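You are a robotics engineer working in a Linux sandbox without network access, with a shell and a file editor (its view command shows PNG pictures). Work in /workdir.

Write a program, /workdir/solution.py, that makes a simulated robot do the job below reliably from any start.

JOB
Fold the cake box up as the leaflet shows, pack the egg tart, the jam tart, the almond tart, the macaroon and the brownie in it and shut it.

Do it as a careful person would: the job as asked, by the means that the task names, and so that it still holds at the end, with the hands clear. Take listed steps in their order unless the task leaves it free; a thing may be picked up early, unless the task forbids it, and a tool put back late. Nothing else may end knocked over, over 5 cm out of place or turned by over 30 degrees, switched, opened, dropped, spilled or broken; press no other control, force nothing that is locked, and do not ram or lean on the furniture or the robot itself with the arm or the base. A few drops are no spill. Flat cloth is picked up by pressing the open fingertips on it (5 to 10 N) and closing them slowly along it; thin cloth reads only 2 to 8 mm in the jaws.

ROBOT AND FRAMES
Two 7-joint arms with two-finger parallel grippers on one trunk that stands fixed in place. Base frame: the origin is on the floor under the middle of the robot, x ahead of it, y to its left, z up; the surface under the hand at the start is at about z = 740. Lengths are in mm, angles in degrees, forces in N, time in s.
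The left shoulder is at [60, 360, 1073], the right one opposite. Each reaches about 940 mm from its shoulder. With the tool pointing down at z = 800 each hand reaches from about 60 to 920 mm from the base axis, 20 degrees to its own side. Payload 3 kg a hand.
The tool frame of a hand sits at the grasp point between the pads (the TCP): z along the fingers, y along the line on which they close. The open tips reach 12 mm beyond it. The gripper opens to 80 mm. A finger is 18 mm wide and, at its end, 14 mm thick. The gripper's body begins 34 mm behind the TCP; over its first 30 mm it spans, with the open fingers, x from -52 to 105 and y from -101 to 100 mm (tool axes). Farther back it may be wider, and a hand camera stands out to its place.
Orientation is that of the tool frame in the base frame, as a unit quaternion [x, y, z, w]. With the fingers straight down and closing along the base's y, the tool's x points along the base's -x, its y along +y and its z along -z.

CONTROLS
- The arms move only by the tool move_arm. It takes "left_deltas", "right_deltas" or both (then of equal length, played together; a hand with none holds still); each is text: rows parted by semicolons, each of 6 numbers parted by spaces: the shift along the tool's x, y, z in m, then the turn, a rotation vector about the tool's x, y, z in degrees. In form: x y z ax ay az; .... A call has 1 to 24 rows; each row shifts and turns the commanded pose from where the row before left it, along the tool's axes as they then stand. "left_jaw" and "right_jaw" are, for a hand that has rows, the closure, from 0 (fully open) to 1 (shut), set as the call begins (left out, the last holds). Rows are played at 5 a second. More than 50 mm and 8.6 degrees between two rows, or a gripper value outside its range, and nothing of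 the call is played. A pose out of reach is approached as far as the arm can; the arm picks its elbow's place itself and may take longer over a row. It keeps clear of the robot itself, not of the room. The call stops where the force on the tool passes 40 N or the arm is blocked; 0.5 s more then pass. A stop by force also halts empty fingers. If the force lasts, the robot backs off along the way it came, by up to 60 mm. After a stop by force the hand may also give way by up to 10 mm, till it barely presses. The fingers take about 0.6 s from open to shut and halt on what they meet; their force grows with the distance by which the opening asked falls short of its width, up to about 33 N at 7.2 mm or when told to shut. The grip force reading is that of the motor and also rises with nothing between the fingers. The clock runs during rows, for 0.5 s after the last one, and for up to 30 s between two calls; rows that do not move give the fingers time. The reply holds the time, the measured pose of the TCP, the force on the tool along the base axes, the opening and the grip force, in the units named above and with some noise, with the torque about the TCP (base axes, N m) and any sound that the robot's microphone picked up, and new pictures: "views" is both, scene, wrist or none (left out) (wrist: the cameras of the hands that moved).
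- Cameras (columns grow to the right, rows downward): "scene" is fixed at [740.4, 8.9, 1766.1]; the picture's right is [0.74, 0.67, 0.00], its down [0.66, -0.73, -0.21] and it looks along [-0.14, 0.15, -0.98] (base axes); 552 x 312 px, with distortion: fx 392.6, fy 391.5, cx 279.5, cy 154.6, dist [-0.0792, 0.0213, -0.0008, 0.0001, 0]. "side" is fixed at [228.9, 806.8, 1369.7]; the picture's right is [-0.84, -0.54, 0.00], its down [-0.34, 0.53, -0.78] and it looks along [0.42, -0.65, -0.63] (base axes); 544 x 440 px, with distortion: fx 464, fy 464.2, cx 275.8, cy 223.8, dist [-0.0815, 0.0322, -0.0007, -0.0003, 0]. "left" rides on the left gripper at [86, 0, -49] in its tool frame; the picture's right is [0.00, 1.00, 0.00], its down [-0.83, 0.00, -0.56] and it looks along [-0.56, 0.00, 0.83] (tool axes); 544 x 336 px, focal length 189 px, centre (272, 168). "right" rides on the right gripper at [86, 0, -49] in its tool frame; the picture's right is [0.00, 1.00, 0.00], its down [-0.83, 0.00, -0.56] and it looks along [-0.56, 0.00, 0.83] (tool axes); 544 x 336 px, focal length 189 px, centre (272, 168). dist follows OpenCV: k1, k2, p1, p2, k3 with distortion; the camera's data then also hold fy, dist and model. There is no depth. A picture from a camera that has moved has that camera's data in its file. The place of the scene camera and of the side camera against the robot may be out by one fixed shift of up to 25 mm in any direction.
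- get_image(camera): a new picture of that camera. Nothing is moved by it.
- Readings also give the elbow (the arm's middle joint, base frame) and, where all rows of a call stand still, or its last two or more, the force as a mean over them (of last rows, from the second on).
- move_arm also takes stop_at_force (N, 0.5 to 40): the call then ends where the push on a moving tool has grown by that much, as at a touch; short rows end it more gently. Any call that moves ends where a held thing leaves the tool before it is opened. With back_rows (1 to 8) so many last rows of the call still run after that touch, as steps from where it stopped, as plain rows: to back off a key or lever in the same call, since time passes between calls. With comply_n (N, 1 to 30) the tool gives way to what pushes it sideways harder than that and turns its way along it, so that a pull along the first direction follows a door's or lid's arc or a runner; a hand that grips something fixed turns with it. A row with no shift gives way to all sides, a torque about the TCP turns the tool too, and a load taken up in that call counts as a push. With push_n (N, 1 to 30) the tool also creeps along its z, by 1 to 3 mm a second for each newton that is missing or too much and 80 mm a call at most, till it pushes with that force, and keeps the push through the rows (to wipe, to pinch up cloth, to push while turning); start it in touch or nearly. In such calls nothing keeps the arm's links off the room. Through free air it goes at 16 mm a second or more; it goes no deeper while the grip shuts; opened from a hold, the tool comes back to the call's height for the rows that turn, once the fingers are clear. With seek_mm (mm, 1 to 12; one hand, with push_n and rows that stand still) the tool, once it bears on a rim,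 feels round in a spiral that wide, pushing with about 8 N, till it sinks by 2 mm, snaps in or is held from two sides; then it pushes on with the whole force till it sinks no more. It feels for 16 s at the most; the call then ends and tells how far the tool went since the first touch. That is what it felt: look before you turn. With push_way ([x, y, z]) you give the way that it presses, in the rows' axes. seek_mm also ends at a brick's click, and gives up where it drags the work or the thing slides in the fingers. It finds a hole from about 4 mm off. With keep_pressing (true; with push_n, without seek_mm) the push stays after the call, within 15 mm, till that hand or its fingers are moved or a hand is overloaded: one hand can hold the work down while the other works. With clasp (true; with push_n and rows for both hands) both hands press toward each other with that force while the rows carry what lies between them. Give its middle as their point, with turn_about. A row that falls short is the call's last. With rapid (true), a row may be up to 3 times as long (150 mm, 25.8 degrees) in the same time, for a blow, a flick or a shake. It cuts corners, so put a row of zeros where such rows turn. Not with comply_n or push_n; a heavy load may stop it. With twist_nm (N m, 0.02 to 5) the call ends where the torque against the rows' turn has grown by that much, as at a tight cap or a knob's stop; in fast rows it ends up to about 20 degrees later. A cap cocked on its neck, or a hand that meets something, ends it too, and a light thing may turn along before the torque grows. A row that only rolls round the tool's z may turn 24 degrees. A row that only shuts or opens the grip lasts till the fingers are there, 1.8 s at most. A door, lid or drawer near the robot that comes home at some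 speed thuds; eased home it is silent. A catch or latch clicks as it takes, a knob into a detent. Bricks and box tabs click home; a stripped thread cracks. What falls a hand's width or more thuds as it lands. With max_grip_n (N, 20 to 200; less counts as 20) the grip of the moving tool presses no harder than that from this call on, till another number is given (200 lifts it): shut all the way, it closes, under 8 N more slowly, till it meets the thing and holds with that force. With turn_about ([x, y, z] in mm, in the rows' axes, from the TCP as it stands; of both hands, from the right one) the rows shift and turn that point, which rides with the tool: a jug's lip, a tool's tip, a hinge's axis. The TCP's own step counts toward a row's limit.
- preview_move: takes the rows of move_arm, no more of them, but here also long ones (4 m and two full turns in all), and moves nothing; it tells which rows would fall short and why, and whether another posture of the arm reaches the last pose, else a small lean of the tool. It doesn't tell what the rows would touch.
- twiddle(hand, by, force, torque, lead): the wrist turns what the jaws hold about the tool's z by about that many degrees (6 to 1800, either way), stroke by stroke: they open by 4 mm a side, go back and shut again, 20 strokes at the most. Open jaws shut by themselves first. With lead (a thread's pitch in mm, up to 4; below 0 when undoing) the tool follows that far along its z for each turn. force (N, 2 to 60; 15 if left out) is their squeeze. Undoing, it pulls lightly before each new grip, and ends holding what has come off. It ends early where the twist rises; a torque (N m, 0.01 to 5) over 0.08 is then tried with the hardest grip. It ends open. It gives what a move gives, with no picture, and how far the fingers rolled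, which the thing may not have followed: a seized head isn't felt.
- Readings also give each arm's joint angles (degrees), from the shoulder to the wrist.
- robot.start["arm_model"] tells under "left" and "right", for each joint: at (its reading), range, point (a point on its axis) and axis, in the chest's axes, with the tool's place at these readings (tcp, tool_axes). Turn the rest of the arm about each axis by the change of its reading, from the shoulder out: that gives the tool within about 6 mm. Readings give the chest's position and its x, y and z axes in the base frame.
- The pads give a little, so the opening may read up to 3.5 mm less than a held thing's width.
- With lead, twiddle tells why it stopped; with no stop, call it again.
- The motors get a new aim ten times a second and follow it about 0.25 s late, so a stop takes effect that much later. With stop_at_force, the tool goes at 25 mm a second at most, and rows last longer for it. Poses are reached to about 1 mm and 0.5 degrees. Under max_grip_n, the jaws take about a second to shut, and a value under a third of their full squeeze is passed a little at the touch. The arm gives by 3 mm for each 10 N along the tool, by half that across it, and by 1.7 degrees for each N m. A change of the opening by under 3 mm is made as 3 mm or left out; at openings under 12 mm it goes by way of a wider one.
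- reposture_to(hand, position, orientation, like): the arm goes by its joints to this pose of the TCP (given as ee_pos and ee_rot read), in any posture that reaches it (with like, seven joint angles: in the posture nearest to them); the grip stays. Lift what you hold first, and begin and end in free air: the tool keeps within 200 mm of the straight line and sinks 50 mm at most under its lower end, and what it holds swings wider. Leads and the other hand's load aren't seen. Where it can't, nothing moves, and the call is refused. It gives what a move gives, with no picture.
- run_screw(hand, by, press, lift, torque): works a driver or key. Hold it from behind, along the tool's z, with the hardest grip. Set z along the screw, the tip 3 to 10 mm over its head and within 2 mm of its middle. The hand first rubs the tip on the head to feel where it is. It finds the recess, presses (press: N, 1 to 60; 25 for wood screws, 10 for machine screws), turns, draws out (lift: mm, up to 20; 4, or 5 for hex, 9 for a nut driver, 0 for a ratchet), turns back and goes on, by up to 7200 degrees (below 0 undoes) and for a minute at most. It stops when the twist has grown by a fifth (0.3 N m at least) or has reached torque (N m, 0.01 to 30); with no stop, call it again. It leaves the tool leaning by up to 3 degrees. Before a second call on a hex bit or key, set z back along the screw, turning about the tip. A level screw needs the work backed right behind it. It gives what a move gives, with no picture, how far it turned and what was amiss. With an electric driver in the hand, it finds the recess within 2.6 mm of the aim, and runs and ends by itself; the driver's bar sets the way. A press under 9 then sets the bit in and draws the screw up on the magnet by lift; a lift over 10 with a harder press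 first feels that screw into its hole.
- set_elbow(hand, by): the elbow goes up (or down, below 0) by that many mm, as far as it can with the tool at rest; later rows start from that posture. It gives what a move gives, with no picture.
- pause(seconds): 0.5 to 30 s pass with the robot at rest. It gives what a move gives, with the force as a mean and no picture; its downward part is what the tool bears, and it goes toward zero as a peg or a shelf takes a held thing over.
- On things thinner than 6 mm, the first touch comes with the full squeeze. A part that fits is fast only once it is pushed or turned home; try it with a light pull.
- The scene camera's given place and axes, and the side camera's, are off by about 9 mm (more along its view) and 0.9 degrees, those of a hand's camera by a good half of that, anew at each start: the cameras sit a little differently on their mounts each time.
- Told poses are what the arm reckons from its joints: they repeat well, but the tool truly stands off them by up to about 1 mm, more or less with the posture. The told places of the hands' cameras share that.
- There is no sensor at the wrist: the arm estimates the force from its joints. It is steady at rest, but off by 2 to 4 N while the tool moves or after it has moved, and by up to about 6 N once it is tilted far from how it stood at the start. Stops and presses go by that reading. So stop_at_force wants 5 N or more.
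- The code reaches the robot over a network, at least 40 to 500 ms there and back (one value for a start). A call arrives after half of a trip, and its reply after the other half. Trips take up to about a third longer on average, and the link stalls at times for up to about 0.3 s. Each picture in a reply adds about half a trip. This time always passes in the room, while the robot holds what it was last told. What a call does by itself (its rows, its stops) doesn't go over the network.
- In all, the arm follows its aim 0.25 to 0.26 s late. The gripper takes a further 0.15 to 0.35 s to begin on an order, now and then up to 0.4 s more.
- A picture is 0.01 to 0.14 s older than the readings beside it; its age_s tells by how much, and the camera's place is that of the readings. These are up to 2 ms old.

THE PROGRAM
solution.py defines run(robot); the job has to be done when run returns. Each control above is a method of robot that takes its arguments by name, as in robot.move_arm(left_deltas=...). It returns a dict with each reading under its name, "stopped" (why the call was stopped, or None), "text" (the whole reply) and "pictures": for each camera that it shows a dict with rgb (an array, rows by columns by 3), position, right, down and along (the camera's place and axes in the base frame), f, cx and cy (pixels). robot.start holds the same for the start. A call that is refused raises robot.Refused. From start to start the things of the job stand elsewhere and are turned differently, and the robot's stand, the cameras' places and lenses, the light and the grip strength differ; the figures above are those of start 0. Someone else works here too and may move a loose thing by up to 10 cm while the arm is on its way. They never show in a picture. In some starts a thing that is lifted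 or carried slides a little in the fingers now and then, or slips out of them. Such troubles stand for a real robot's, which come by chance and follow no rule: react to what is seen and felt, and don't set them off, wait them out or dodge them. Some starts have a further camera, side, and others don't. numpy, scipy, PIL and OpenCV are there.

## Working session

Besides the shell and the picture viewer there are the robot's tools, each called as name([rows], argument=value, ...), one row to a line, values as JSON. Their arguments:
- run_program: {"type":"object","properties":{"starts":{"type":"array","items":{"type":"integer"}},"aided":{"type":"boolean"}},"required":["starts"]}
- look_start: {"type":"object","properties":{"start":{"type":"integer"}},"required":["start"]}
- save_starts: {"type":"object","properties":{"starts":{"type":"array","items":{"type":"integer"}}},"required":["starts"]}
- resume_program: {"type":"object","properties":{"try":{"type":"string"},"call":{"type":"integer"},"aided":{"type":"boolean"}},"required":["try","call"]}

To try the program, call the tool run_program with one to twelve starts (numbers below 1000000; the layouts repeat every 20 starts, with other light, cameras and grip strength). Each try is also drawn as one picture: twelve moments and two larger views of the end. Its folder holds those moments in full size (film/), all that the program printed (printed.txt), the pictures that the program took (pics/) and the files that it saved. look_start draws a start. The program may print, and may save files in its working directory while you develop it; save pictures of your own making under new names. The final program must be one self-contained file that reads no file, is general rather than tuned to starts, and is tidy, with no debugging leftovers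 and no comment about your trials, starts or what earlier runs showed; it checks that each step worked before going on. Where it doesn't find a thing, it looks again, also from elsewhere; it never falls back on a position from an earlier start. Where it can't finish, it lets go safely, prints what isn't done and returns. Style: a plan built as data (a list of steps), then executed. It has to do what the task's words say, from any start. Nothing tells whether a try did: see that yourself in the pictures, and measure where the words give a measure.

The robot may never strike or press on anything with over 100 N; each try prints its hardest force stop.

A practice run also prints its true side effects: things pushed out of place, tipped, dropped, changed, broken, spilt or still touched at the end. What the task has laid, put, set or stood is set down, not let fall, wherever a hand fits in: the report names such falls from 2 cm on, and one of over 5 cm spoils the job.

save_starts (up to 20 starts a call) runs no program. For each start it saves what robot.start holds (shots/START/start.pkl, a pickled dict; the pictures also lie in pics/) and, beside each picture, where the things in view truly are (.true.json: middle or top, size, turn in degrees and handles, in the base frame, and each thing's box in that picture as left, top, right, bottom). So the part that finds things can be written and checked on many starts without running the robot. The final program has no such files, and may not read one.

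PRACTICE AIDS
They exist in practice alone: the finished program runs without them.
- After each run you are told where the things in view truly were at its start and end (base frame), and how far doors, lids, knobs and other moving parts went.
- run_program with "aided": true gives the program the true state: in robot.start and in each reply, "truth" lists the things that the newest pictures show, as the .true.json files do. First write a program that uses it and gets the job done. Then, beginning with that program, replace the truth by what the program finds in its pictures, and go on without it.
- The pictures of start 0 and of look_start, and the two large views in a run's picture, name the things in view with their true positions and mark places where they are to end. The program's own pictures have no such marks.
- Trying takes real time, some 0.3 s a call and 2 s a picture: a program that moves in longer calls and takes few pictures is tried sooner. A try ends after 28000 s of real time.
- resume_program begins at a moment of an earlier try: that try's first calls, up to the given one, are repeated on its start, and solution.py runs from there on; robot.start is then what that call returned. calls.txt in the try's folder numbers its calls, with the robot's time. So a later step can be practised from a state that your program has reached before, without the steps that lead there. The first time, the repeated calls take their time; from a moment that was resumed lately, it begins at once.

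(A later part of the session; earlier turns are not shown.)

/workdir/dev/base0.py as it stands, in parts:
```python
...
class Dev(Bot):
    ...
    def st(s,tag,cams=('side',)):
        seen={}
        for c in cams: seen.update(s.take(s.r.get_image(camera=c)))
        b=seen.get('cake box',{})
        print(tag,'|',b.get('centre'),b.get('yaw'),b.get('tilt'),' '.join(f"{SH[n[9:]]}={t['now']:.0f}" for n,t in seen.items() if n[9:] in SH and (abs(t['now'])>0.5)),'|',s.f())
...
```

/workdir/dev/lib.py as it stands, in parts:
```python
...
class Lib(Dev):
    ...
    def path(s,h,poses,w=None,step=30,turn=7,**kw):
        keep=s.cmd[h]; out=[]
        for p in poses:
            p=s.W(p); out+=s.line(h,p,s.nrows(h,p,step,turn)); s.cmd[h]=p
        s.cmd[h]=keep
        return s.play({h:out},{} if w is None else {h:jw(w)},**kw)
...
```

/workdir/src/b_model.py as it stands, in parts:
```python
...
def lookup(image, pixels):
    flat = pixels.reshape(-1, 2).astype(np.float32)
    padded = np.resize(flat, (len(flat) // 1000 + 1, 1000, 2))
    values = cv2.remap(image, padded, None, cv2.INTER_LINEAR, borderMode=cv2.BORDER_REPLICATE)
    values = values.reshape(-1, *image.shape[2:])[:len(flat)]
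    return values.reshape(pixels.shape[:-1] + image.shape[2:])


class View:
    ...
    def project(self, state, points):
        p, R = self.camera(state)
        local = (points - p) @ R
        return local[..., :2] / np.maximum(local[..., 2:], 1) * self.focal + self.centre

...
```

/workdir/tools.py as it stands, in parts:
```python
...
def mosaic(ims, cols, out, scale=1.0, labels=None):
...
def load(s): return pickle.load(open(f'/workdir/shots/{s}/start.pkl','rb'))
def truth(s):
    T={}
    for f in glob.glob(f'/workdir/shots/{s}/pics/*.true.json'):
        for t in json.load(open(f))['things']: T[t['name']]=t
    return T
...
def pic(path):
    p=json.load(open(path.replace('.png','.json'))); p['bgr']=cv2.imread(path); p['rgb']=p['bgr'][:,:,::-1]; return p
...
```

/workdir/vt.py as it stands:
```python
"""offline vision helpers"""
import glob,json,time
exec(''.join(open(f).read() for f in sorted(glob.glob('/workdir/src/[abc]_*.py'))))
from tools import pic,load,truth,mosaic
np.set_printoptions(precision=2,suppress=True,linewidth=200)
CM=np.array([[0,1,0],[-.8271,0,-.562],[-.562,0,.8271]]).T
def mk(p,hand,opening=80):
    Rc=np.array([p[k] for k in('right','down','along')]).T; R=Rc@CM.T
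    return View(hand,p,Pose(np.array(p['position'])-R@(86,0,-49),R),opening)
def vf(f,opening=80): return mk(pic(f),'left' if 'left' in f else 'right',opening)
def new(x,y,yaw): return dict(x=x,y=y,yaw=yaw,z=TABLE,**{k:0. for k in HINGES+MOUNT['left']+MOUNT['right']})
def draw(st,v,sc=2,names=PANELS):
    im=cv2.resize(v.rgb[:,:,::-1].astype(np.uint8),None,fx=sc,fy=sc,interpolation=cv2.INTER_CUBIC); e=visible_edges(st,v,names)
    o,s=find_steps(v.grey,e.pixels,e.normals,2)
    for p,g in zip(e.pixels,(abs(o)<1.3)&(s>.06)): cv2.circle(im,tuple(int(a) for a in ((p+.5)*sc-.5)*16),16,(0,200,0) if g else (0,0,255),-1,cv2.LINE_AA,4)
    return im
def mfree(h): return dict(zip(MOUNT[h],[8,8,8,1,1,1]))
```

```bash
cd /workdir; cat kin.py; cat tools.py; cat tmp/t3.py; cat tmp/edge.py; ls runs | tr '\n' ' '
```

```text
import numpy as np
from scipy.spatial.transform import Rotation as Rot
from scipy.spatial import cKDTree
from tools import load
AM=load(0)['arm_model']
DH=[(0,333,0),(0,0,-90),(0,316,90),(82.5,0,90),(-82.5,384,-90),(0,0,90),(88,0,90)]
def toq(h,r):
    r=np.array(r,float); s=-1 if h=='left' else 1
    return np.radians([s*r[0],r[1],s*r[2],-r[3],s*r[4],180-r[5],s*r[6]+45])
def frames(h,r):
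    T=np.eye(4); T[:3,3]=[60,360 if h=='left' else -360,740]; out=[]
    for (a,d,al),q in zip(DH,toq(h,r)):
        ca,sa,c,s=np.cos(np.radians(al)),np.sin(np.radians(al)),np.cos(q),np.sin(q)
        T=T@np.array([[c,-s,0,a],[s*ca,c*ca,-sa,-d*sa],[s*sa,c*sa,ca,d*ca],[0,0,0,1]]); out.append(T)
    c,s=np.cos(np.radians(135)),np.sin(np.radians(135))
    out.append(T@np.array([[c,-s,0,0],[s,c,0,0],[0,0,1,207],[0,0,0,1]])); return out
LO,HI=np.array(AM['left']['range']).T
def ik(h,r,p,R,it=12):
    r=np.array(r,float); s=-1 if h=='left' else 1; sg=np.array([s,1,s,-1,s,-1,s])
    for _it in range(it):
        F=frames(h,r); T=F[-1]
        e=np.r_[(p-T[:3,3])/300,Rot.from_matrix(R@T[:3,:3].T).as_rotvec()]
        if np.abs(e).max()<3e-4: break
        J=np.array([np.r_[np.cross(f[:3,2],T[:3,3]-f[:3,3])/300,f[:3,2]]*g for f,g in zip(F,sg)]).T
        free=np.ones(7)
        for _ in range(3):
            Jf=J*free; d=np.degrees(Jf.T@np.linalg.solve(Jf@Jf.T+1e-3*np.eye(6),e))
            bad=((r+d<LO)|(r+d>HI))&(free>0)
            if not bad.any(): break
            free[bad]=0
        if _it==0:
            N=np.eye(7)-np.linalg.pinv(J)@J; u=(2*r-LO-HI)/(HI-LO); d=d+np.clip(N@(-40*u**7-np.array([0,0,.08,0,0,0,0])*r),-3,3)
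        r=np.clip(r+d*min(1,10/max(np.abs(d).max(),1e-9)),LO,HI)
    T=frames(h,r)[-1]
    return r,np.linalg.norm(p-T[:3,3]),np.degrees(Rot.from_matrix(R@T[:3,:3].T).magnitude())
def boxpts(lo,hi,st=9):
    g=[np.linspace(a,b,max(2,int(np.ceil((b-a)/st))+1)) for a,b in zip(lo,hi)]
    P=np.stack(np.meshgrid(*g),-1).reshape(-1,3); m=((P==np.array(lo,float))|(P==np.array(hi,float))).any(1); return P[m]
def cyl(a,b,r0,r1=None,st=12,cap=True):
    a,b=np.array(a,float),np.array(b,float); r1=r1 or r0; L=np.linalg.norm(b-a); z=(b-a)/L
    x=np.cross(z,[.3,.5,.81]); x/=np.linalg.norm(x); y=np.cross(z,x); P=[]
    def ring(c,r): t=np.linspace(0,2*np.pi,max(4,int(6.28*r/st)),endpoint=False); P.append(c+r*(np.outer(np.cos(t),x)+np.outer(np.sin(t),y)))
    for u in np.linspace(0,1,int(L/st)+2): ring(a+(b-a)*u,r0+(r1-r0)*u)
    for c,r in ((a,r0),(b,r1)):
        for q in np.arange(1,r,st): ring(c,q)
    return np.vstack(P)
PARTS={'l2':(1,cyl((0,0,-60),(0,0,130),60)),'l3':(2,np.vstack([cyl((0,0,-316),(0,0,-60),60),cyl((82,-55,0),(82,110,0),58)])),
 'l4':(3,np.vstack([cyl((0,0,-55),(0,0,110),58),cyl((-82,30,0),(-82,124,0),56)])),
 'l5':(4,np.vstack([cyl((0,0,-264),(0,0,-200),56),cyl((0,10,-200),(0,85,-60),52,38),cyl((0,40,0),(0,125,0),50)])),
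 'l6':(5,np.vstack([cyl((0,0,-44),(0,0,56),48),cyl((88,-51,0),(88,82,0),45),cyl((0,10,0),(88,20,0),48)])),
 'l7':(7,np.vstack([cyl((0,0,-155),(0,0,-100),45),boxpts((-30,0,-148),(30,88,-105))])),
 'hand':(7,np.vstack([boxpts((-21,-102,-60),(21,102,-34)),boxpts((-32,-102,-100),(32,102,-60))])),
 'cam':(7,np.vstack([boxpts((68,-16,-66),(105,16,-32)),cyl((30,0,-100),(86,0,-49),9)]))}
def cloud(h,r,op=0):
    F=frames(h,r); C={n:P@F[k][:3,:3].T+F[k][:3,3] for n,(k,P) in PARTS.items()}
    f=np.vstack([boxpts((-9,op/2,-6),(9,op/2+14,12.2),5),boxpts((-10.5,op/2+4,-34),(10.5,op/2+26,-18),7)]); f=np.vstack([f,f*[1,-1,1]])
    C['fing']=f@F[7][:3,:3].T+F[7][:3,3]; return C
def clearance(A,B):
    na=sum([[n]*len(p) for n,p in A.items()],[]); nb=sum([[n]*len(p) for n,p in B.items()],[])
    d,j=cKDTree(np.vstack(list(B.values()))).query(np.vstack(list(A.values())),distance_upper_bound=120); i=d.argmin()
    return (round(d[i]),na[i],nb[j[i]]) if np.isfinite(d[i]) else (120,'','')
def floor(A):
    n=min((k for k in A if k!='fing'),key=lambda k:A[k][:,2].min()); return round(A[n][:,2].min()-740),n
def reach(h,p,R,r=None,n=15):
    from scipy.spatial.transform import Slerp
    r=np.array(AM[h]['at'] if r is None else r,float); T=frames(h,r)[-1]; sl=Slerp([0,1],Rot.from_matrix([T[:3,:3],R]))
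    for k in range(1,n+1): r,e,a=ik(h,r,T[:3,3]+(np.array(p)-T[:3,3])*k/n,sl(k/n).as_matrix())
    return r,e,a
if __name__=='__main__':
    np.set_printoptions(precision=1,suppress=True)
    for h in AM: T=frames(h,AM[h]['at'])[-1]; print(T[:3,3],np.array(AM[h]['tcp'])+[0,0,1073],T[:3,:3].T.round(2).tolist())
    print(reach('left',[639.8,59.7,900],np.diag([-1.,1,-1])),[21.5, 29.7, 6.5, 103.2, -4.5, 47.5, 30.3])
    print(frames('left',[-34.3, 31.9, 39.3, 115.4, -152.2, 32.7, -38.9])[-1][:3,3],[741.5, 320.3, 926.0])
    print(frames('right',[18.6, 68.2, 12.5, 59.4, 27.0, 59.7, 69.3])[-1][:3,3])
import numpy as np, cv2, pickle, json, glob, sys
def mosaic(ims, cols, out, scale=1.0, labels=None):
    ims=[cv2.resize(i,None,fx=scale,fy=scale,interpolation=cv2.INTER_CUBIC if scale>1 else cv2.INTER_AREA) for i in ims]
    h=max(i.shape[0] for i in ims); w=max(i.shape[1] for i in ims)
    rows=(len(ims)+cols-1)//cols
    M=np.zeros((rows*h,cols*w,3),np.uint8)
    for k,i in enumerate(ims):
        r,c=divmod(k,cols); M[r*h:r*h+i.shape[0],c*w:c*w+i.shape[1]]=i
        if labels: cv2.putText(M,str(labels[k]),(c*w+4,r*h+16),0,0.55,(0,255,0),2)
    cv2.imwrite(out,M)
def load(s): return pickle.load(open(f'/workdir/shots/{s}/start.pkl','rb'))
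def truth(s):
    T={}
    for f in glob.glob(f'/workdir/shots/{s}/pics/*.true.json'):
        for t in json.load(open(f))['things']: T[t['name']]=t
    return T
def ray(p,u,v):
    K=np.array([[p['f'],0,p['cx']],[0,p.get('fy',p['f']),p['cy']],[0,0,1.]])
    d=np.array(p.get('dist',np.zeros(5)),float)
    n=cv2.undistortPoints(np.array([[[u,v]]],float),K,d)[0,0]
    r=np.array(p['right'])*n[0]+np.array(p['down'])*n[1]+np.array(p['along'])
    return np.array(p['position'],float),r/np.linalg.norm(r)
def onz(p,u,v,z):
    o,r=ray(p,u,v); return o+r*(z-o[2])/r[2]
def tri(rays):
    A=sum(np.eye(3)-np.outer(r,r) for o,r in rays); b=sum((np.eye(3)-np.outer(r,r))@o for o,r in rays)
    return np.linalg.solve(A,b)
def proj(p,X):
    X=np.atleast_2d(X)-np.array(p['position'])
    z=X@np.array(p['along']); x=X@np.array(p['right'])/z; y=X@np.array(p['down'])/z
    if 'dist' in p:
        k1,k2,p1,p2,k3=p['dist']; r2=x*x+y*y; s=1+k1*r2+k2*r2**2+k3*r2**3
        x,y=x*s+2*p1*x*y+p2*(r2+2*x*x), y*s+p1*(r2+2*y*y)+2*p2*x*y
    return np.stack([x*p['f']+p['cx'],y*p.get('fy',p['f'])+p['cy']],-1)
def pic(path):
    p=json.load(open(path.replace('.png','.json'))); p['bgr']=cv2.imread(path); p['rgb']=p['bgr'][:,:,::-1]; return p
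def rect(p,c,yaw,xr,yr,z,sc):
    xs=np.arange(xr[0],xr[1],1/sc); ys=np.arange(yr[1],yr[0],-1/sc)
    X,Y=np.meshgrid(xs,ys); a=np.radians(yaw)
    W=np.stack([c[0]+X*np.cos(a)-Y*np.sin(a),c[1]+X*np.sin(a)+Y*np.cos(a),X*0+z],-1).reshape(-1,3)
    uv=proj(p,W).reshape(*X.shape,2).astype(np.float32)
    return cv2.remap(np.ascontiguousarray(p['rgb'][:,:,::-1]),uv[...,0],uv[...,1],cv2.INTER_CUBIC)
def ticks(im,xr,yr,sc,step=20):
    for x in range(int(np.ceil(xr[0]/step))*step,int(xr[1]),step):
        u=int((x-xr[0])*sc); cv2.line(im,(u,0),(u,12),(255,0,0),1); cv2.putText(im,str(x),(u-12,24),0,0.4,(255,0,0),1)
    for y in range(int(np.ceil(yr[0]/step))*step,int(yr[1]),step):
        v=int((yr[1]-y)*sc); cv2.line(im,(0,v),(12,v),(255,0,0),1); cv2.putText(im,str(y),(14,v+4),0,0.4,(255,0,0),1)
    return im
import sys; sys.path.insert(0,'/workdir')
from vt import *
st=new(660,58,0); V=[vf(f'runs/031_start10/pics/000_{h}.png') for h in('left','right')]
fit(st,V,PANELS,dict(**mfree('left'),**mfree('right')),(16,12,8,4,2,2),True); print([round(agreement(st,[v],PANELS)[0],2) for v in V])
ims=[]
def t(f,op,x,y,ang,scan):
    v=vf(f'runs/{f[:3]}_start10/pics/{f[4:]}.png',op); q={**st,'x':x,'y':y,**dict(zip(HINGES,ang))}; t0=time.time()
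    fit(q,[v],PANELS,dict(x=5,y=5,yaw=2,**{h:4 for h in HINGES}),(6,4,2,2))
    print(f,np.array([q[k] for k in ['x','y','yaw']+HINGES]).round(0),agreement(q,[v],PANELS),time.time()-t0)
    for h in scan:
        r=dict(q); t0=time.time(); search_hinge(r,[v],h,np.arange(0,130,2.5),[h]); print('  ',h,r[h],round(time.time()-t0,2))
    ims.append(draw(q,v,1.5))
t('031:211_right',0,606,109,[90,83,84,84,84,84,52,60,10,0,0,0,0,0],['right side','right back ear','front wall'])
t('032:298_right',36,606,109,[90,90,90,90,85,81,90,81,98,0,0,0,0,0],['right side','left side','left back ear','right back ear'])
t('035:402_left',67,605,109,[90,90,90,90,85,81,90,81,98,2,3,96,0,0],['left lid wing','lid flap'])
t('035:501_left',67,604,109,[90,90,90,90,85,81,90,81,98,0,3,96,96,101],['left lid wing','right lid wing','lid flap'])
mosaic(ims,2,'tmp/a.png')
import sys; sys.path.insert(0,'/workdir')
from tools import *
for s in range(20):
    p=load(s)['pictures']['scene']; T=truth(s)
    im=rect(p,(0,0),0,(280,600),(-450,550),740,0.5).astype(float)
    g=cv2.GaussianBlur(im,(0,0),1); d=np.linalg.norm(g[:,2:]-g[:,:-2],axis=2); ok=(im.sum(2)>0)[:,1:-1]
    d[~ok]=np.nan; m=np.nanmedian(d,0); i=np.nanargmax(m)
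    b=T['cake box']; br=T.get('brown pastry board',{}).get('centre')
    ps=np.array([T[n]['centre'] for n in('egg tart','jam tart','almond tart','macaroon','brownie') if n in T])
    print(s,'edge',280+2*(i+1),round(m[i]),'box',b['centre'][:2],b['yaw'],'board',br and br[:2],'pastry x',ps[:,0].min(),ps[:,0].max(),'y',ps[:,1].min(),ps[:,1].max())
002_start0 003_start10 004_start10 005_start10 006_start10 007_start10 008_start10 009_start10 010_start10 011_start10 012_start10 013_start10 014_start10 015_start10 016_start10 017_start10 018_start10 019_start10 020_start10 021_start10 022_start10 023_start10 024_start10 025_start10 026_start10 027_start10 028_start10 029_start10 030_start10 031_start10 032_start10 033_start10 034_start10 035_start10 036_start10 037_start10 038_start10 039_start10 040_start10 041_start12 041_start15 041_start4 041_start7 042_start13 042_start17 042_start3 043_start3 044_start13 044_start37 
```

View /workdir/start0/pics/000_scene.png

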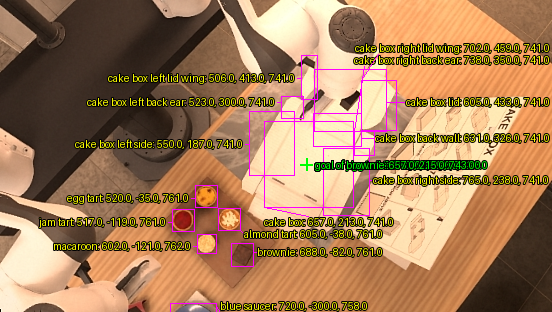

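```bash
cd /workdir; python3 tmp/edge.py; python3 - <<'E'
from tools import *
T=truth(10); print(list(T)); print(T['egg tart'],T['brownie'],T['macaroon'],T['cake box'],T['cake box lid'])
for s in range(20):
    T=truth(s); st=load(s)
    print(s,[ (n,np.round(t['centre'][:2]).astype(int).tolist()) for n,t in T.items() if not n.startswith('cake box') and n not in('egg tart','jam tart','almond tart','macaroon','brownie') and 'goal' not in n and 'board' not in n], np.round(st['left_ee_pos']),np.round(st['right_ee_pos']), 'side' in st['pictures'])
E
```

```text
0 edge 404 26 box [657.0, 213.0] 13.0 board None pastry x 517.0 688.0 y -121.0 -35.0
1 edge 444 36 box [657.0, 222.0] -12.0 board [651.0, -76.0] pastry x 562.0 736.0 y -118.0 -26.0
2 edge 312 47 box [520.0, 210.0] -7.0 board None pastry x 497.0 668.0 y -123.0 -38.0
3 edge 404 50 box [626.0, 154.0] 6.0 board [600.0, -130.0] pastry x 515.0 685.0 y -172.0 -88.0
4 edge 412 39 box [695.0, 115.0] 24.0 board [658.0, -177.0] pastry x 569.0 743.0 y -219.0 -125.0
5 edge 388 40 box [649.0, 260.0] -9.0 board [650.0, -30.0] pastry x 565.0 735.0 y -72.0 12.0
6 edge 394 40 box [656.0, 215.0] 21.0 board [567.0, -97.0] pastry x 477.0 651.0 y -139.0 -44.0
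7 edge 342 76 box [730.0, 172.0] -18.0 board [695.0, -125.0] pastry x 607.0 780.0 y -167.0 -78.0
8 edge 398 31 box [580.0, 60.0] -18.0 board [584.0, -229.0] pastry x 499.0 669.0 y -271.0 -185.0
9 edge 468 21 box [663.0, 216.0] -3.0 board [697.0, -74.0] pastry x 609.0 782.0 y -122.0 -33.0
10 edge 484 21 box [660.0, 58.0] 0.0 board [700.0, -230.0] pastry x 615.0 785.0 y -272.0 -188.0
11 edge 488 47 box [726.0, 272.0] -3.0 board [700.0, -30.0] pastry x 615.0 785.0 y -72.0 12.0
12 edge 342 16 box [612.0, 265.0] 15.0 board [498.0, -60.0] pastry x 413.0 584.0 y -102.0 -14.0
13 edge 340 36 box [622.0, 159.0] 3.0 board None pastry x 463.0 635.0 y -165.0 -76.0
14 edge 404 13 box [598.0, 71.0] 8.0 board [685.0, -221.0] pastry x 601.0 775.0 y -263.0 -170.0
15 edge 396 34 box [637.0, 223.0] -2.0 board None pastry x 547.0 718.0 y -116.0 -30.0
16 edge 404 44 box [696.0, 121.0] -14.0 board [650.0, -180.0] pastry x 565.0 735.0 y -222.0 -138.0
17 edge 382 16 box [558.0, 112.0] -12.0 board [590.0, -179.0] pastry x 503.0 675.0 y -221.0 -133.0
18 edge 474 34 box [716.0, 162.0] 7.0 board [663.0, -171.0] pastry x 578.0 751.0 y -213.0 -123.0
19 edge 386 31 box [644.0, 59.0] 0.0 board None pastry x 523.0 694.0 y -272.0 -186.0
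['cake box', 'egg tart', 'cake box inside', 'jam tart', 'almond tart', 'macaroon', 'brownie', 'brown pastry board', 'cake box back wall', 'cake box left back ear', 'cake box lid', 'cake box right back ear', 'cake box left lid wing', 'red napkin', 'cake box left side', 'cake box right lid wing']
{'name': 'egg tart', 'centre': [615.0, -188.0, 761.0], 'size': [55.0, 55.0, 22.0], 'yaw': -90.0, 'tilt': 0, 'foot_top_z': [750.0, 771.0], 'box': [41, 63, 83, 97]} {'name': 'brownie', 'centre': [785.0, -230.0, 761.0], 'size': [42.0, 42.0, 22.0], 'yaw': -74.0, 'tilt': 0, 'foot_top_z': [750.0, 772.0], 'box': [75, 149, 109, 172]} {'name': 'macaroon', 'centre': [700.0, -272.0, 762.0], 'size': [46.0, 45.0, 24.0], 'yaw': -78.0, 'tilt': 0, 'foot_top_z': [750.0, 774.0], 'box': [33, 115, 66, 137]} {'name': 'cake box', 'centre': [660.0, 58.0, 741.0], 'size': [173.0, 183.0, 3.0], 'yaw': 0.0, 'tilt': 0, 'foot_top_z': [740.0, 743.0], 'box': [150, 51, 258, 142]} {'name': 'cake box lid', 'centre': [662.0, 285.0, 741.0], 'moves': 'turns', 'axis': [1.0, -0.01, 0.0], 'pivot': [661.0, 198.0, 741.0], 'now': 0.0, 'shut_open': [90.0, 0.0], 'box': [280, 55, 381, 141]}
0 [('blue saucer', [720, -300])] [618. 304. 981.] [ 586. -270.  979.] True
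1 [('blue saucer', [770, -300])] [561. 280. 974.] [ 656. -197. 1006.] True
2 [('blue saucer', [670, -300])] [ 569.  240. 1012.] [ 542. -256. 1029.] True
3 [('blue saucer', [720, -350]), ('red napkin', [568, -527])] [ 624.  214. 1023.] [ 617. -319. 1009.] True
4 [] [ 554.  137. 1059.] [ 514. -317. 1073.] True
5 [('blue saucer', [770, -250]), ('red napkin', [618, -427])] [ 515.  255. 1035.] [ 592. -199.  993.] True
6 [('blue saucer', [720, -300])] [ 649.  223. 1004.] [ 542. -190.  984.] True
7 [] [490. 176. 988.] [ 494. -204. 1018.] True
8 [] [ 479.   75. 1015.] [ 504. -280. 1076.] True
9 [] [ 617.  251. 1028.] [ 566. -173. 1003.] True
10 [('red napkin', [668, -627])] [ 646.  182. 1081.] [ 512. -376.  986.] True
11 [('red napkin', [668, -427])] [ 572.  282. 1078.] [ 550. -202. 1070.] True
12 [('blue saucer', [670, -250]), ('glass holder', [790, -247]), ('tall coffee glass', [885, -270])] [ 473.  244. 1082.] [ 646. -136. 1034.] True
13 [('blue saucer', [670, -350]), ('red napkin', [518, -527])] [ 503.  132. 1013.] [ 561. -339. 1018.] True
14 [] [ 572.  192. 1025.] [ 515. -279. 1021.] True
15 [] [589. 272. 975.] [ 576. -268. 1018.] True
16 [('blue saucer', [770, -400])] [ 563.  161. 1075.] [ 533. -298. 1044.] True
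17 [] [556. 139. 984.] [ 523. -245. 1034.] True
18 [('red napkin', [668, -527]), ('blue saucer', [820, -350])] [568. 150. 992.] [ 588. -371. 1001.] True
19 [('red napkin', [568, -627])] [ 602.  126. 1035.] [ 502. -445. 1045.] True/workdir/tmp/edge.py:7: RuntimeWarning: All-NaN slice encountered
  d[~ok]=np.nan; m=np.nanmedian(d,0); i=np.nanargmax(m)
```

```bash
cd /workdir; python3 - <<'E'
from tools import *
mosaic([cv2.imread(f'shots/{s}/pics/000_right.png') for s in range(20)],4,'tmp/a.png',0.7,list(range(20)))
E
ls runs/041_start4/pics | head -50 | tr '\n' ' '; cat dev/e26.py
```

```text
000_left.json 000_left.png 000_right.json 000_right.png 000_scene.json 000_scene.png 000_side.json 000_side.png 001_side.json 001_side.png 005_left.json 005_left.png 009_left.json 009_left.png 014_left.json 014_left.png 018_left.json 018_left.png 021_left.json 021_left.png 027_right.json 027_right.png 030_right.json 030_right.png 034_right.json 034_right.png def run(robot):
    b=Lib(robot); b.show=('left',); xf=-30; one(b,'left',b.loc('left'),0)
    b.stt('start'); 
    def rel():
        sweep(b,[(90,180,110,40),(90,170,110,40),(90,160,110,40),(90,150,110,45),(90,140,110,50)],xf)
    def shut():
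        sweep(b,[(90,140,110,50),(90,160,110,40),(90,181,110,40)],xf,()); b.stt('shut')
    rel(); shut()
    for i in range(3): robot.pause(seconds=30)
    rel()
```

View /workdir/tmp/a.png

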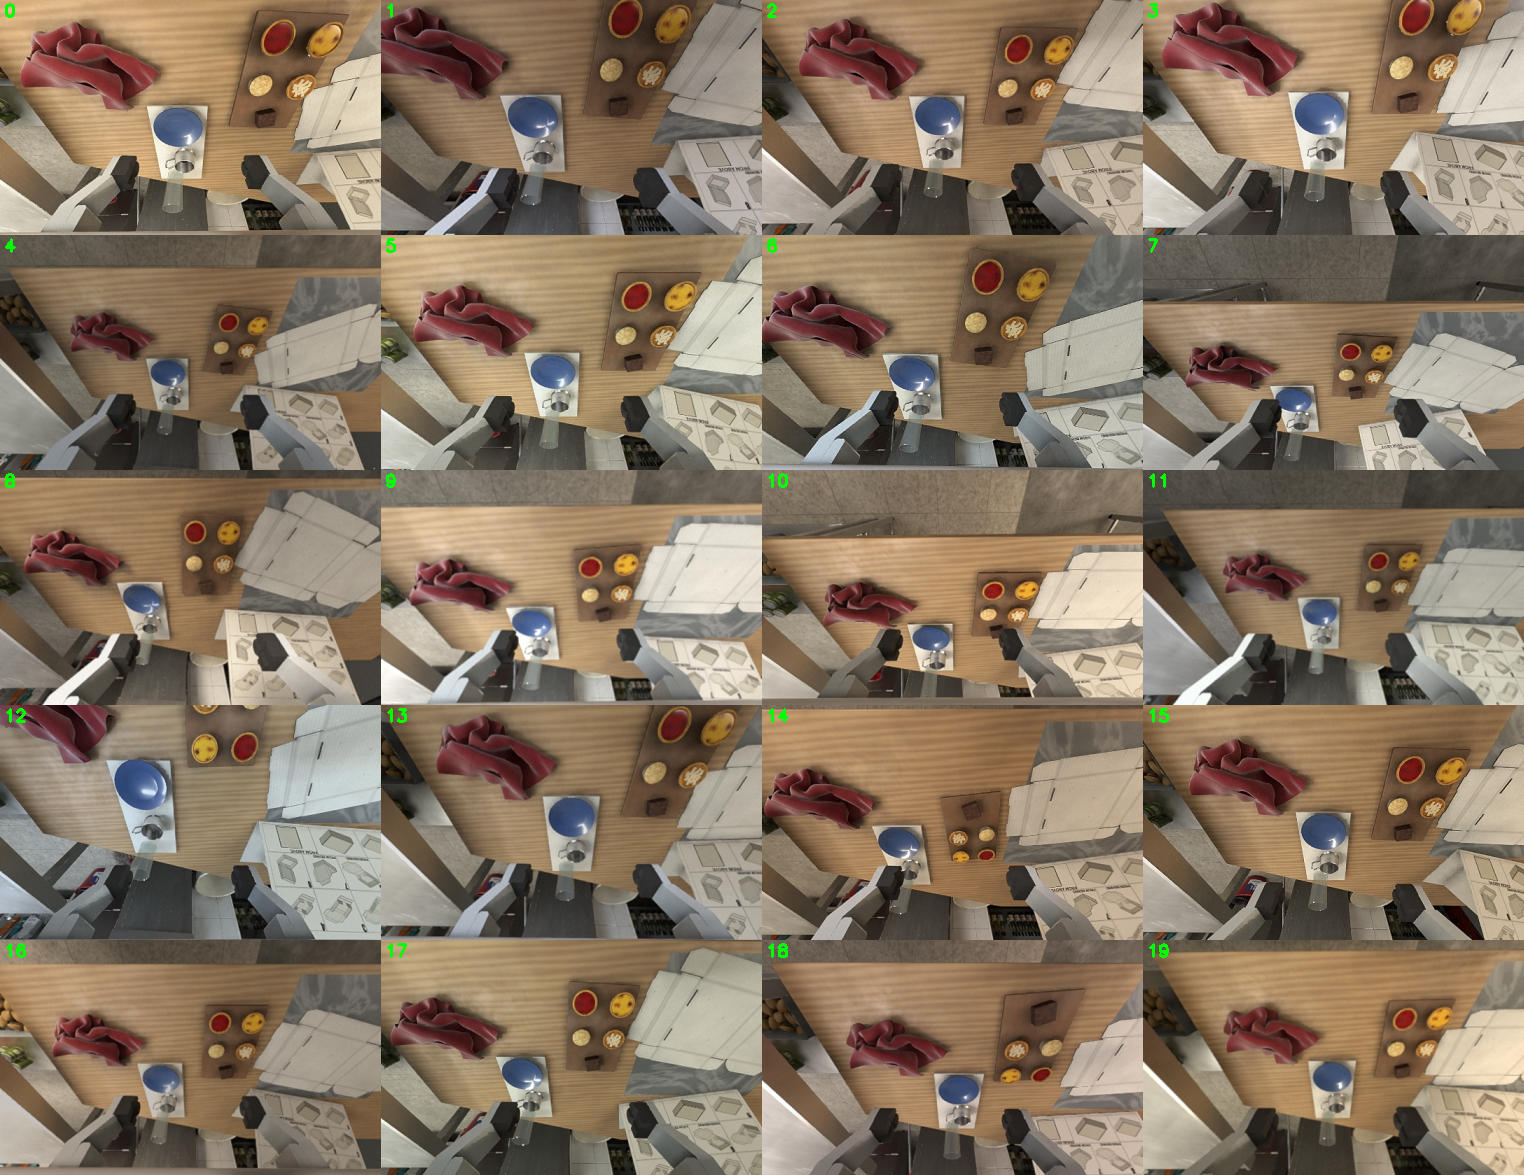

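```bash
cd /workdir; python3 - <<'E'
from tools import *
import glob
fs=[f for s in (4,7,12,15) for f in sorted(glob.glob(f'runs/041_start{s}/pics/*.png')) if ('left' in f or 'right' in f) and '000' not in f]
mosaic([cv2.imread(f) for f in fs],8,'tmp/b.png',0.45,[f[14:16]+f[-14:-4] for f in fs])
for f in fs[:8]:
    p=pic(f); print(f,np.round(p['position']),np.round(p['along'],2),np.round(p['right'],2))
E
cat dev/e24.py | head -30; grep -l "get_image(camera='left')\|views=" dev/*.py
```

```text
runs/041_start4/pics/005_left.png [ 537.  178. 1009.] [ 0.56 -0.   -0.83] [ 0.  1. -0.]
runs/041_start4/pics/009_left.png [606. 308. 989.] [ 0.   -0.7  -0.72] [ 1.  0. -0.]
runs/041_start4/pics/014_left.png [607.  69. 989.] [-0.    0.7  -0.72] [-1.  0.  0.]
runs/041_start4/pics/018_left.png [617. 118. 909.] [ 0.81 -0.   -0.59] [0. 1. 0.]
runs/041_start4/pics/021_left.png [617. 308. 910.] [ 0.81 -0.   -0.59] [0. 1. 0.]
runs/041_start4/pics/027_right.png [ 578.  -10. 1000.] [-0.    0.7  -0.72] [-1.    0.    0.01]
runs/041_start4/pics/030_right.png [ 478.   60. 1010.] [ 0.56  0.   -0.83] [-0.  1.  0.]
runs/041_start4/pics/034_right.png [ 588. -150.  960.] [ 0.76  0.   -0.65] [0. 1. 0.]
def run(robot):
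    b=Lib(robot); b.show=('left',); p=b.loc('right'); P=(np.array((p[0][0],p[0][1],41.)),p[1]); one(b,'right',up(P,-6),0)
    reraise(b,P); mark(b,'reraised'); xf=-30
    sweep(b,[(20,40,200,60),(35,65,140,68),(55,95,90,70),(72,112,45,62),(84,125,30,55),(88,140,40,45)],xf)
    unpinch(b,'right'); park(b,'right'); b.stt('released',('side','right')); mark(b,'released')
    sweep(b,[(88,140,40,45),(90,155,60,35),(90,167,80,25),(90,174,100,20),(90,178,120,15),(90,180,140,15)],xf,('side','right'))
    P=b.loc('left'); one(b,'left',up(P,-4),step=2); b.stt('pressed',('side','right')); one(b,'left',up(P,15),step=3); b.stt('off',('side','right')); one(b,'left',up(P,150)); robot.pause(seconds=5); b.stt('end',('side','right','left'))
dev/e1.py
dev/e10.py
```

View /workdir/tmp/b.png

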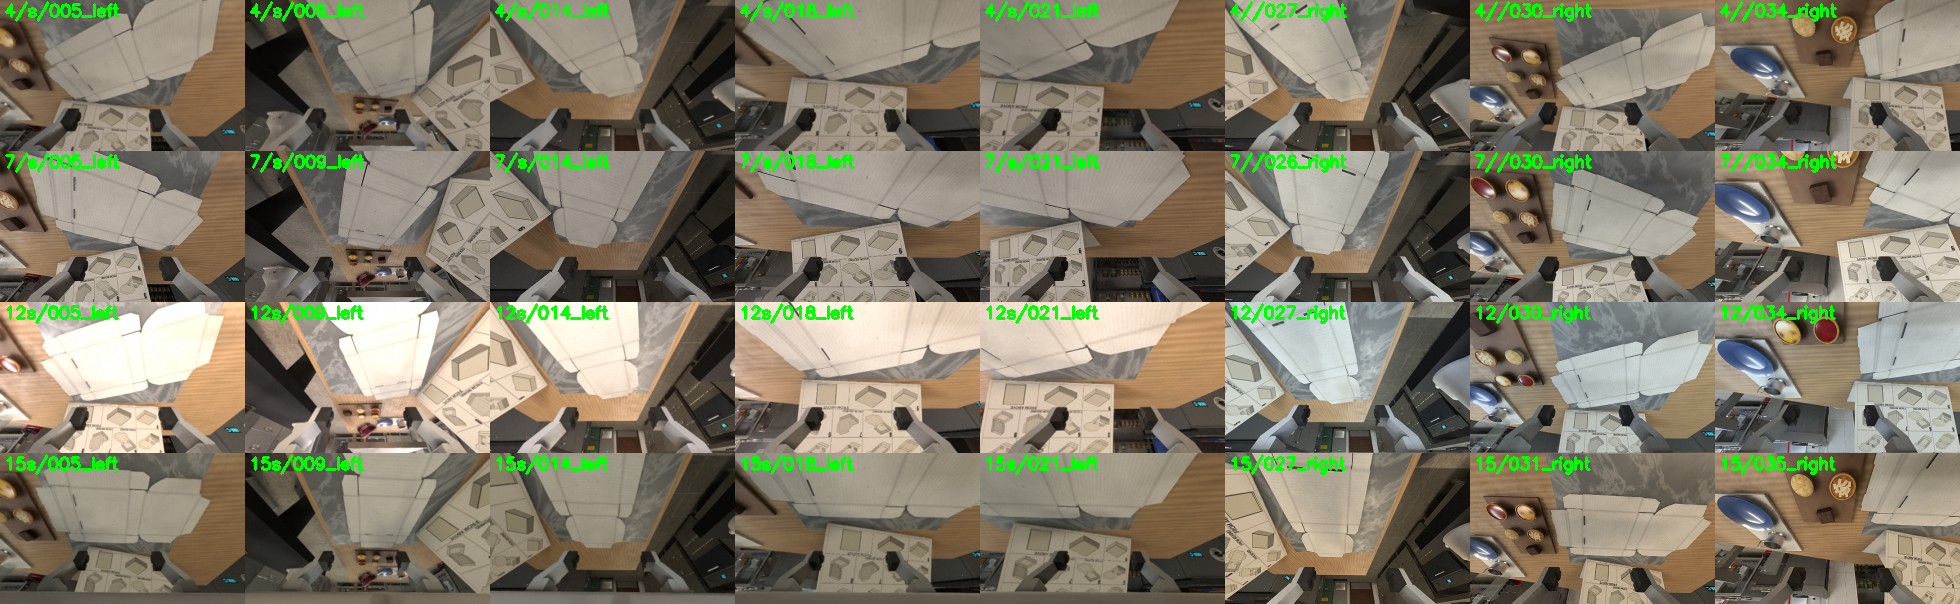

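```bash
cd /workdir; cut -c1-200 runs/039_start10/printed.txt | tail -22; cat tmp/pack.py; cat tmp/t2.py; tail -3 runs/031_start10/calls.txt | cut -c1-200; ls -la --time-style=full-iso runs/031_start10 | head
```

```text
held w0g31 w60g0 | [603.0, 109.0, 741.0] 0.0 0 WT=81 IW=98 FW=90 FL=101 LID=6 LW=96 LS=90 RW=96 RS=89 |  e[-0.4  0.1  0.3][-0.   0.1 -0.1] l[-30.1 304.2  17.3] F[ 1.4 -0.5 -2. ] e[1.2 0.4 6.6][-0.1 -0
(22, 35, 152, 55) w0g31 w60g0 | [603.0, 109.0, 741.0] 0.0 0 WT=82 FL=101 IW=98 FW=90 LID=12 LW=96 LS=90 RW=96 RS=89 |  e[-0.6 -0.4  0.5][-0.   0.3  0. ] l[-30.6 276.3 105.6] F[ 1.  -0.8 -2.3] e[1.3 0.
(48, 68, 148, 62) w0g30 w60g1 | [603.0, 109.0, 742.0] 0.0 0 WT=82 IW=97 FW=90 FL=101 LID=22 LW=96 LS=90 RW=96 RS=89 |  e[ 0.1 -0.2  0.6][-0.1  0.3  0.3] l[-29.9 197.6 177.6] F[ 2.6 -0.3 -1.7] e[1.3 0.
(64, 89, 135, 70) w0g31 w60g0 | [603.0, 109.0, 742.0] 0.0 0 WT=82 IW=97 FW=90 FL=101 LID=25 LW=96 LS=90 RW=96 RS=89 |  e[0.7 0.2 0.3][ 0.3  0.2 -0. ] l[-29.3 131.5 184. ] F[ 2.   0.3 -0.8] e[1.3 0.5 6
(80, 108, 120, 68) w0g30 w60g0 | [603.0, 109.0, 742.0] 0.0 0 WT=82 IW=97 FW=90 LID=26 FL=101 LW=96 LS=90 RW=96 RS=89 |  e[ 0.5 -0.1 -0.1][-0.3  0.5 -0.1] l[-29.5  76.2 168. ] F[ 3.4 -0.1 -0.4] e[1.4 0
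(90, 125, 110, 58) w0g31 w60g0 | [603.0, 109.0, 742.0] 0.0 0 WT=82 LID=34 IW=97 FW=90 LW=96 FL=101 LS=90 RW=96 LB=90 |  e[0.3 0.2 1. ][ 0.2 -0.  -0.2] l[-29.7  40.8 148.2] F[3.4 0.2 0. ] e[1.4 0.4 6.6
(90, 140, 110, 50) w0g31 w60g0 | [603.0, 109.0, 741.0] 0.0 0 WT=83 LID=47 IW=96 FW=90 LW=96 FL=101 LS=90 RW=96 LB=90 |  e[0.3 1.7 2.2][0.2 0.2 0.2] l[-29.7  20.4 132.6] F[2.3 2.9 2. ] e[1.4 0.4 6.5][-
(90, 158, 110, 45) w0g31 w60g0 | [603.0, 109.0, 741.0] 0.0 0 WT=86 LID=60 IW=93 FW=89 LW=96 FL=145 LS=90 RW=96 LB=90 BW=90 |  e[ 0.5  5.5 10.1][-0.   0.1  0.1] l[-29.5   5.7 114.1] F[-7.4 11.7 25.2] e
released w0g30 | [603.0, 108.0, 741.0] 0.0 0 LID=67 LW=96 FL=101 LS=90 WT=88 RW=96 LB=90 IW=92 BW=90 FW=89 |  e[ 0.  -0.   0.4][-0.1  0.1 -0.1] l[-30.    0.2 104.4] F[ 2.  -0.6 -0.1]
== 158 clock 721.6
(90, 167, 110, 40) w0g30 | [603.0, 107.0, 741.0] 0.0 0 LID=76 LW=96 FL=101 LS=90 WT=88 FW=89 LB=90 RW=96 BW=90 RS=89 |  e[ 0.3 -0.   0.4][ 0.1  0.5 -0.1] l[-29.7  -6.4  89.4] F[ 1.3 -1.  -0.8]
(90, 173, 110, 40) w0g31 | [603.0, 107.0, 741.0] 0.0 0 LID=82 LW=96 LS=90 FL=100 WT=88 FW=89 LB=90 BW=90 RW=96 RS=89 |  e[0.2 0.6 0.6][ 0.1  0.5 -0.1] l[-29.8  -8.3  79.2] F[ 1.8 -2.1  0.5]
(90, 178, 110, 40) w0g30 | [603.0, 106.0, 741.0] 0.0 0 LID=87 LW=96 LS=90 FL=100 WT=88 FW=89 LB=90 BW=90 RW=96 RS=89 |  e[ 0.4 -0.4  0.6][-0.   0.3 -0. ] l[-29.6 -10.5  70.3] F[ 2.6 -1.1 -0.2]
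(90, 180, 110, 40) w0g30 | [603.0, 106.0, 741.0] 0.0 0 LID=90 LW=96 LS=90 FL=100 WT=88 FW=89 LB=90 BW=90 RW=96 RS=89 |  e[0.4 0.1 0.1][-0.   0.5 -0.1] l[-29.6 -10.4  66.2] F[ 1.8 -1.3  0.9]
pressed w0g31 | [603.0, 106.0, 741.0] 0.0 0 LID=92 LW=96 LS=90 FL=100 WT=88 FW=89 LB=90 BW=90 RW=96 RS=89 |  e[0.2 0.1 0.5][-0.   0.5 -0.1] l[-29.8 -10.4  62.6] F[ 1.  -1.2  0.5]
off w0g30 | [602.0, 105.0, 741.0] 0.0 0 LID=84 LW=96 LS=90 FL=100 WT=88 FW=89 LB=90 BW=90 RW=96 RS=89 |  e[-0.1 -0.1 -0.2][ 0.1  0.5 -0.1] l[-30.1 -10.6  75.9] F[ 1.6 -0.2 -1.8]
off w0g31 | [603.0, 98.0, 741.0] 1.0 0 LID=77 LW=96 FL=100 LS=90 WT=88 IW=92 LB=89 RW=96 BW=86 FW=89 |  e[0.7 0.3 0.2][ 0.1  0.4 -0.1] l[-29.3 -10.2  96.3] F[ 2.3  0.  -1.3]
import numpy as np,sys
from scipy.optimize import minimize
R=dict(t=27.5,m=23,b=21)
def drect(p,c,a,hx,hy):
    d=p-c; u=np.abs([d[0]*np.cos(a)+d[1]*np.sin(a),-d[0]*np.sin(a)+d[1]*np.cos(a)])-(hx,hy)
    return np.hypot(*np.maximum(u,0))+min(max(u),0)
def corners(c,a,hx,hy):
    e=np.array([np.cos(a),np.sin(a)]); f=np.array([-e[1],e[0]]); return [c+i*hx*e+j*hy*f for i in(-1,1) for j in (-1,1)]
def cons(v,order):
    out=[]; P=v.reshape(-1,3)
    for i,k in enumerate(order):
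        c,a=P[i,:2],P[i,2]; r=R[k]; e=np.array([np.cos(a),np.sin(a)])
        if k=='b':
            for q in corners(c,a,21,21): out+=[76.5-q[0],76.5+q[0],q[1]+78,86.7-q[1]]
        else: out+=[76.5-c[0]-r,76.5+c[0]-r,c[1]+78-r,86.7-c[1]-r]
        for q in corners(c,a,r+1.5+26,10.5): out+=[85-q[0],85+q[0],q[1]+83.3,88-q[1]]
        for j in range(i):
            d,b,l=P[j,:2],P[j,2],order[j]
            if k=='b': out.append(drect(d,c,a,21,21)-R[l])
            elif l=='b': out.append(drect(c,d,b,21,21)-r)
            else: out.append(np.hypot(*(c-d))-r-R[l])
            for s in(-1,1):
                f=c+s*(r+8)*e
                if l=='b': out.append(min([drect(q,d,b,21,21) for q in corners(f,a,7.5,9)]+[drect(q,f,a,7.5,9) for q in corners(d,b,21,21)]))
                else: out.append(drect(d,f,a,7.5,9)-R[l])
    return np.array(out)
rng=np.random.default_rng(0)
for order in sys.argv[1:]:
    res=[]
    for it in range(25):
        an=rng.permutation(5)*2*np.pi/5+rng.uniform(0,6); v=np.c_[40*np.cos(an),40*np.sin(an),an+np.pi/2+rng.normal(0,.4,5)].ravel()
        r=minimize(lambda z:-z[-1],np.r_[v,-10],constraints=dict(type='ineq',fun=lambda z:cons(z[:-1],order)-z[-1]),method='SLSQP',options=dict(maxiter=60))
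        res.append((cons(r.x[:-1],order).min(),r.x[:-1].reshape(-1,3)))
    res.sort(key=lambda t:-t[0])
    for m,P in res[:2]: print(order,round(m,1),[(round(x),round(y),round(np.degrees(a))%180) for x,y,a in P])
import sys; sys.path.insert(0,'/workdir')
from vt import *
for dc in (0,.5):
  for s in (4,7,12,15):
    fs=[f for f in sorted(glob.glob(f'runs/041_start{s}/pics/*.png')) if 'left' in f or 'right' in f]; V=[vf(f) for f in fs]
    for v in V: v.centre=v.centre-dc
    T=truth(s)['cake box']; st=new(*T['centre'][:2],T['yaw'])
    fit(st,V[:1],PANELS,dict(x=20,y=20,yaw=5,**mfree('left')),(12,8,4),True)
    for z in (5,.01):
      st['z']=740
      fit(st,V,PANELS,dict(x=20,y=20,yaw=5,z=z,**mfree('left'),**mfree('right')),(16,12,8,4,2,2),True)
      per=[]
      for v in V:
        q=dict(st); fit(q,[v],PANELS,dict(x=5,y=5,yaw=2),(3,2),True); per.append([q[k]-st[k] for k in('x','y','yaw')])
      print(dc,s,np.array([st[k] for k in('x','y','yaw','z')])-[*T['centre'][:2],T['yaw'],740],np.std(per,0),np.abs(per).max(0),round(agreement(st,V,PANELS)[0],3))
174 282.3 s move_arm
175 282.6 s get_image
176 283.1 s get_image
total 1648
drwxr-xr-x  4 agent agent    4096 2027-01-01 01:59:23.948422778 +0000 .
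drwxr-xr-x 51 agent agent    4096 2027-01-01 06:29:44.981198246 +0000 ..
-rw-r--r--  1 agent agent    3545 1970-01-01 00:00:00.000000000 +0000 calls.txt
drwxr-xr-x  2 agent agent    4096 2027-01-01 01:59:23.924422777 +0000 film
-rw-r--r--  1 agent agent 1645570 1970-01-01 00:00:00.000000000 +0000 film.png
drwxr-xr-x  2 agent agent    4096 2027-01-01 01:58:35.604114240 +0000 pics
-rw-r--r--  1 agent agent    2584 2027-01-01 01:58:35.612420468 +0000 printed.txt
-rw-r--r--  1 agent agent   13064 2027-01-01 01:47:29.693139036 +0000 solution.py
```

```bash
cd /workdir
sed -e 's/    return np.array(out)/    out+=[44-(.69*p[0]+.73*p[1]) for p in P]\n    return np.array(out)/' -e 's/range(25)/range(40)/' -e 's/res\[:2\]/res[:4]/' tmp/pack.py > tmp/pack2.py; (timeout 400 python3 tmp/pack2.py tttmb > tmp/pack2.out &) 
cat > tmp/t4.py <<'E'
import sys; sys.path.insert(0,'/workdir')
from vt import *
N=['egg tart','jam tart','almond tart','macaroon','brownie']
ims=[]
for s in range(20):
    T=truth(s); v=vf(f'shots/{s}/pics/000_right.png'); st=new(0,0,0)
    row=[]
    for n in N:
        if n not in T: row.append(np.zeros((90,90,3),np.uint8)); continue
        g=np.arange(-45,45.); P=np.stack(np.meshgrid(g,g,[11.],indexing='ij'),-1)[:,:,0]+T[n]['centre']
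        row.append(lookup(v.rgb,v.project(st,P))[:,:,::-1].astype(np.uint8))
    ims.append(np.hstack(row))
mosaic(ims,3,'tmp/a.png',1.2)
E
python3 tmp/t4.py
```

```text
(no output)
```

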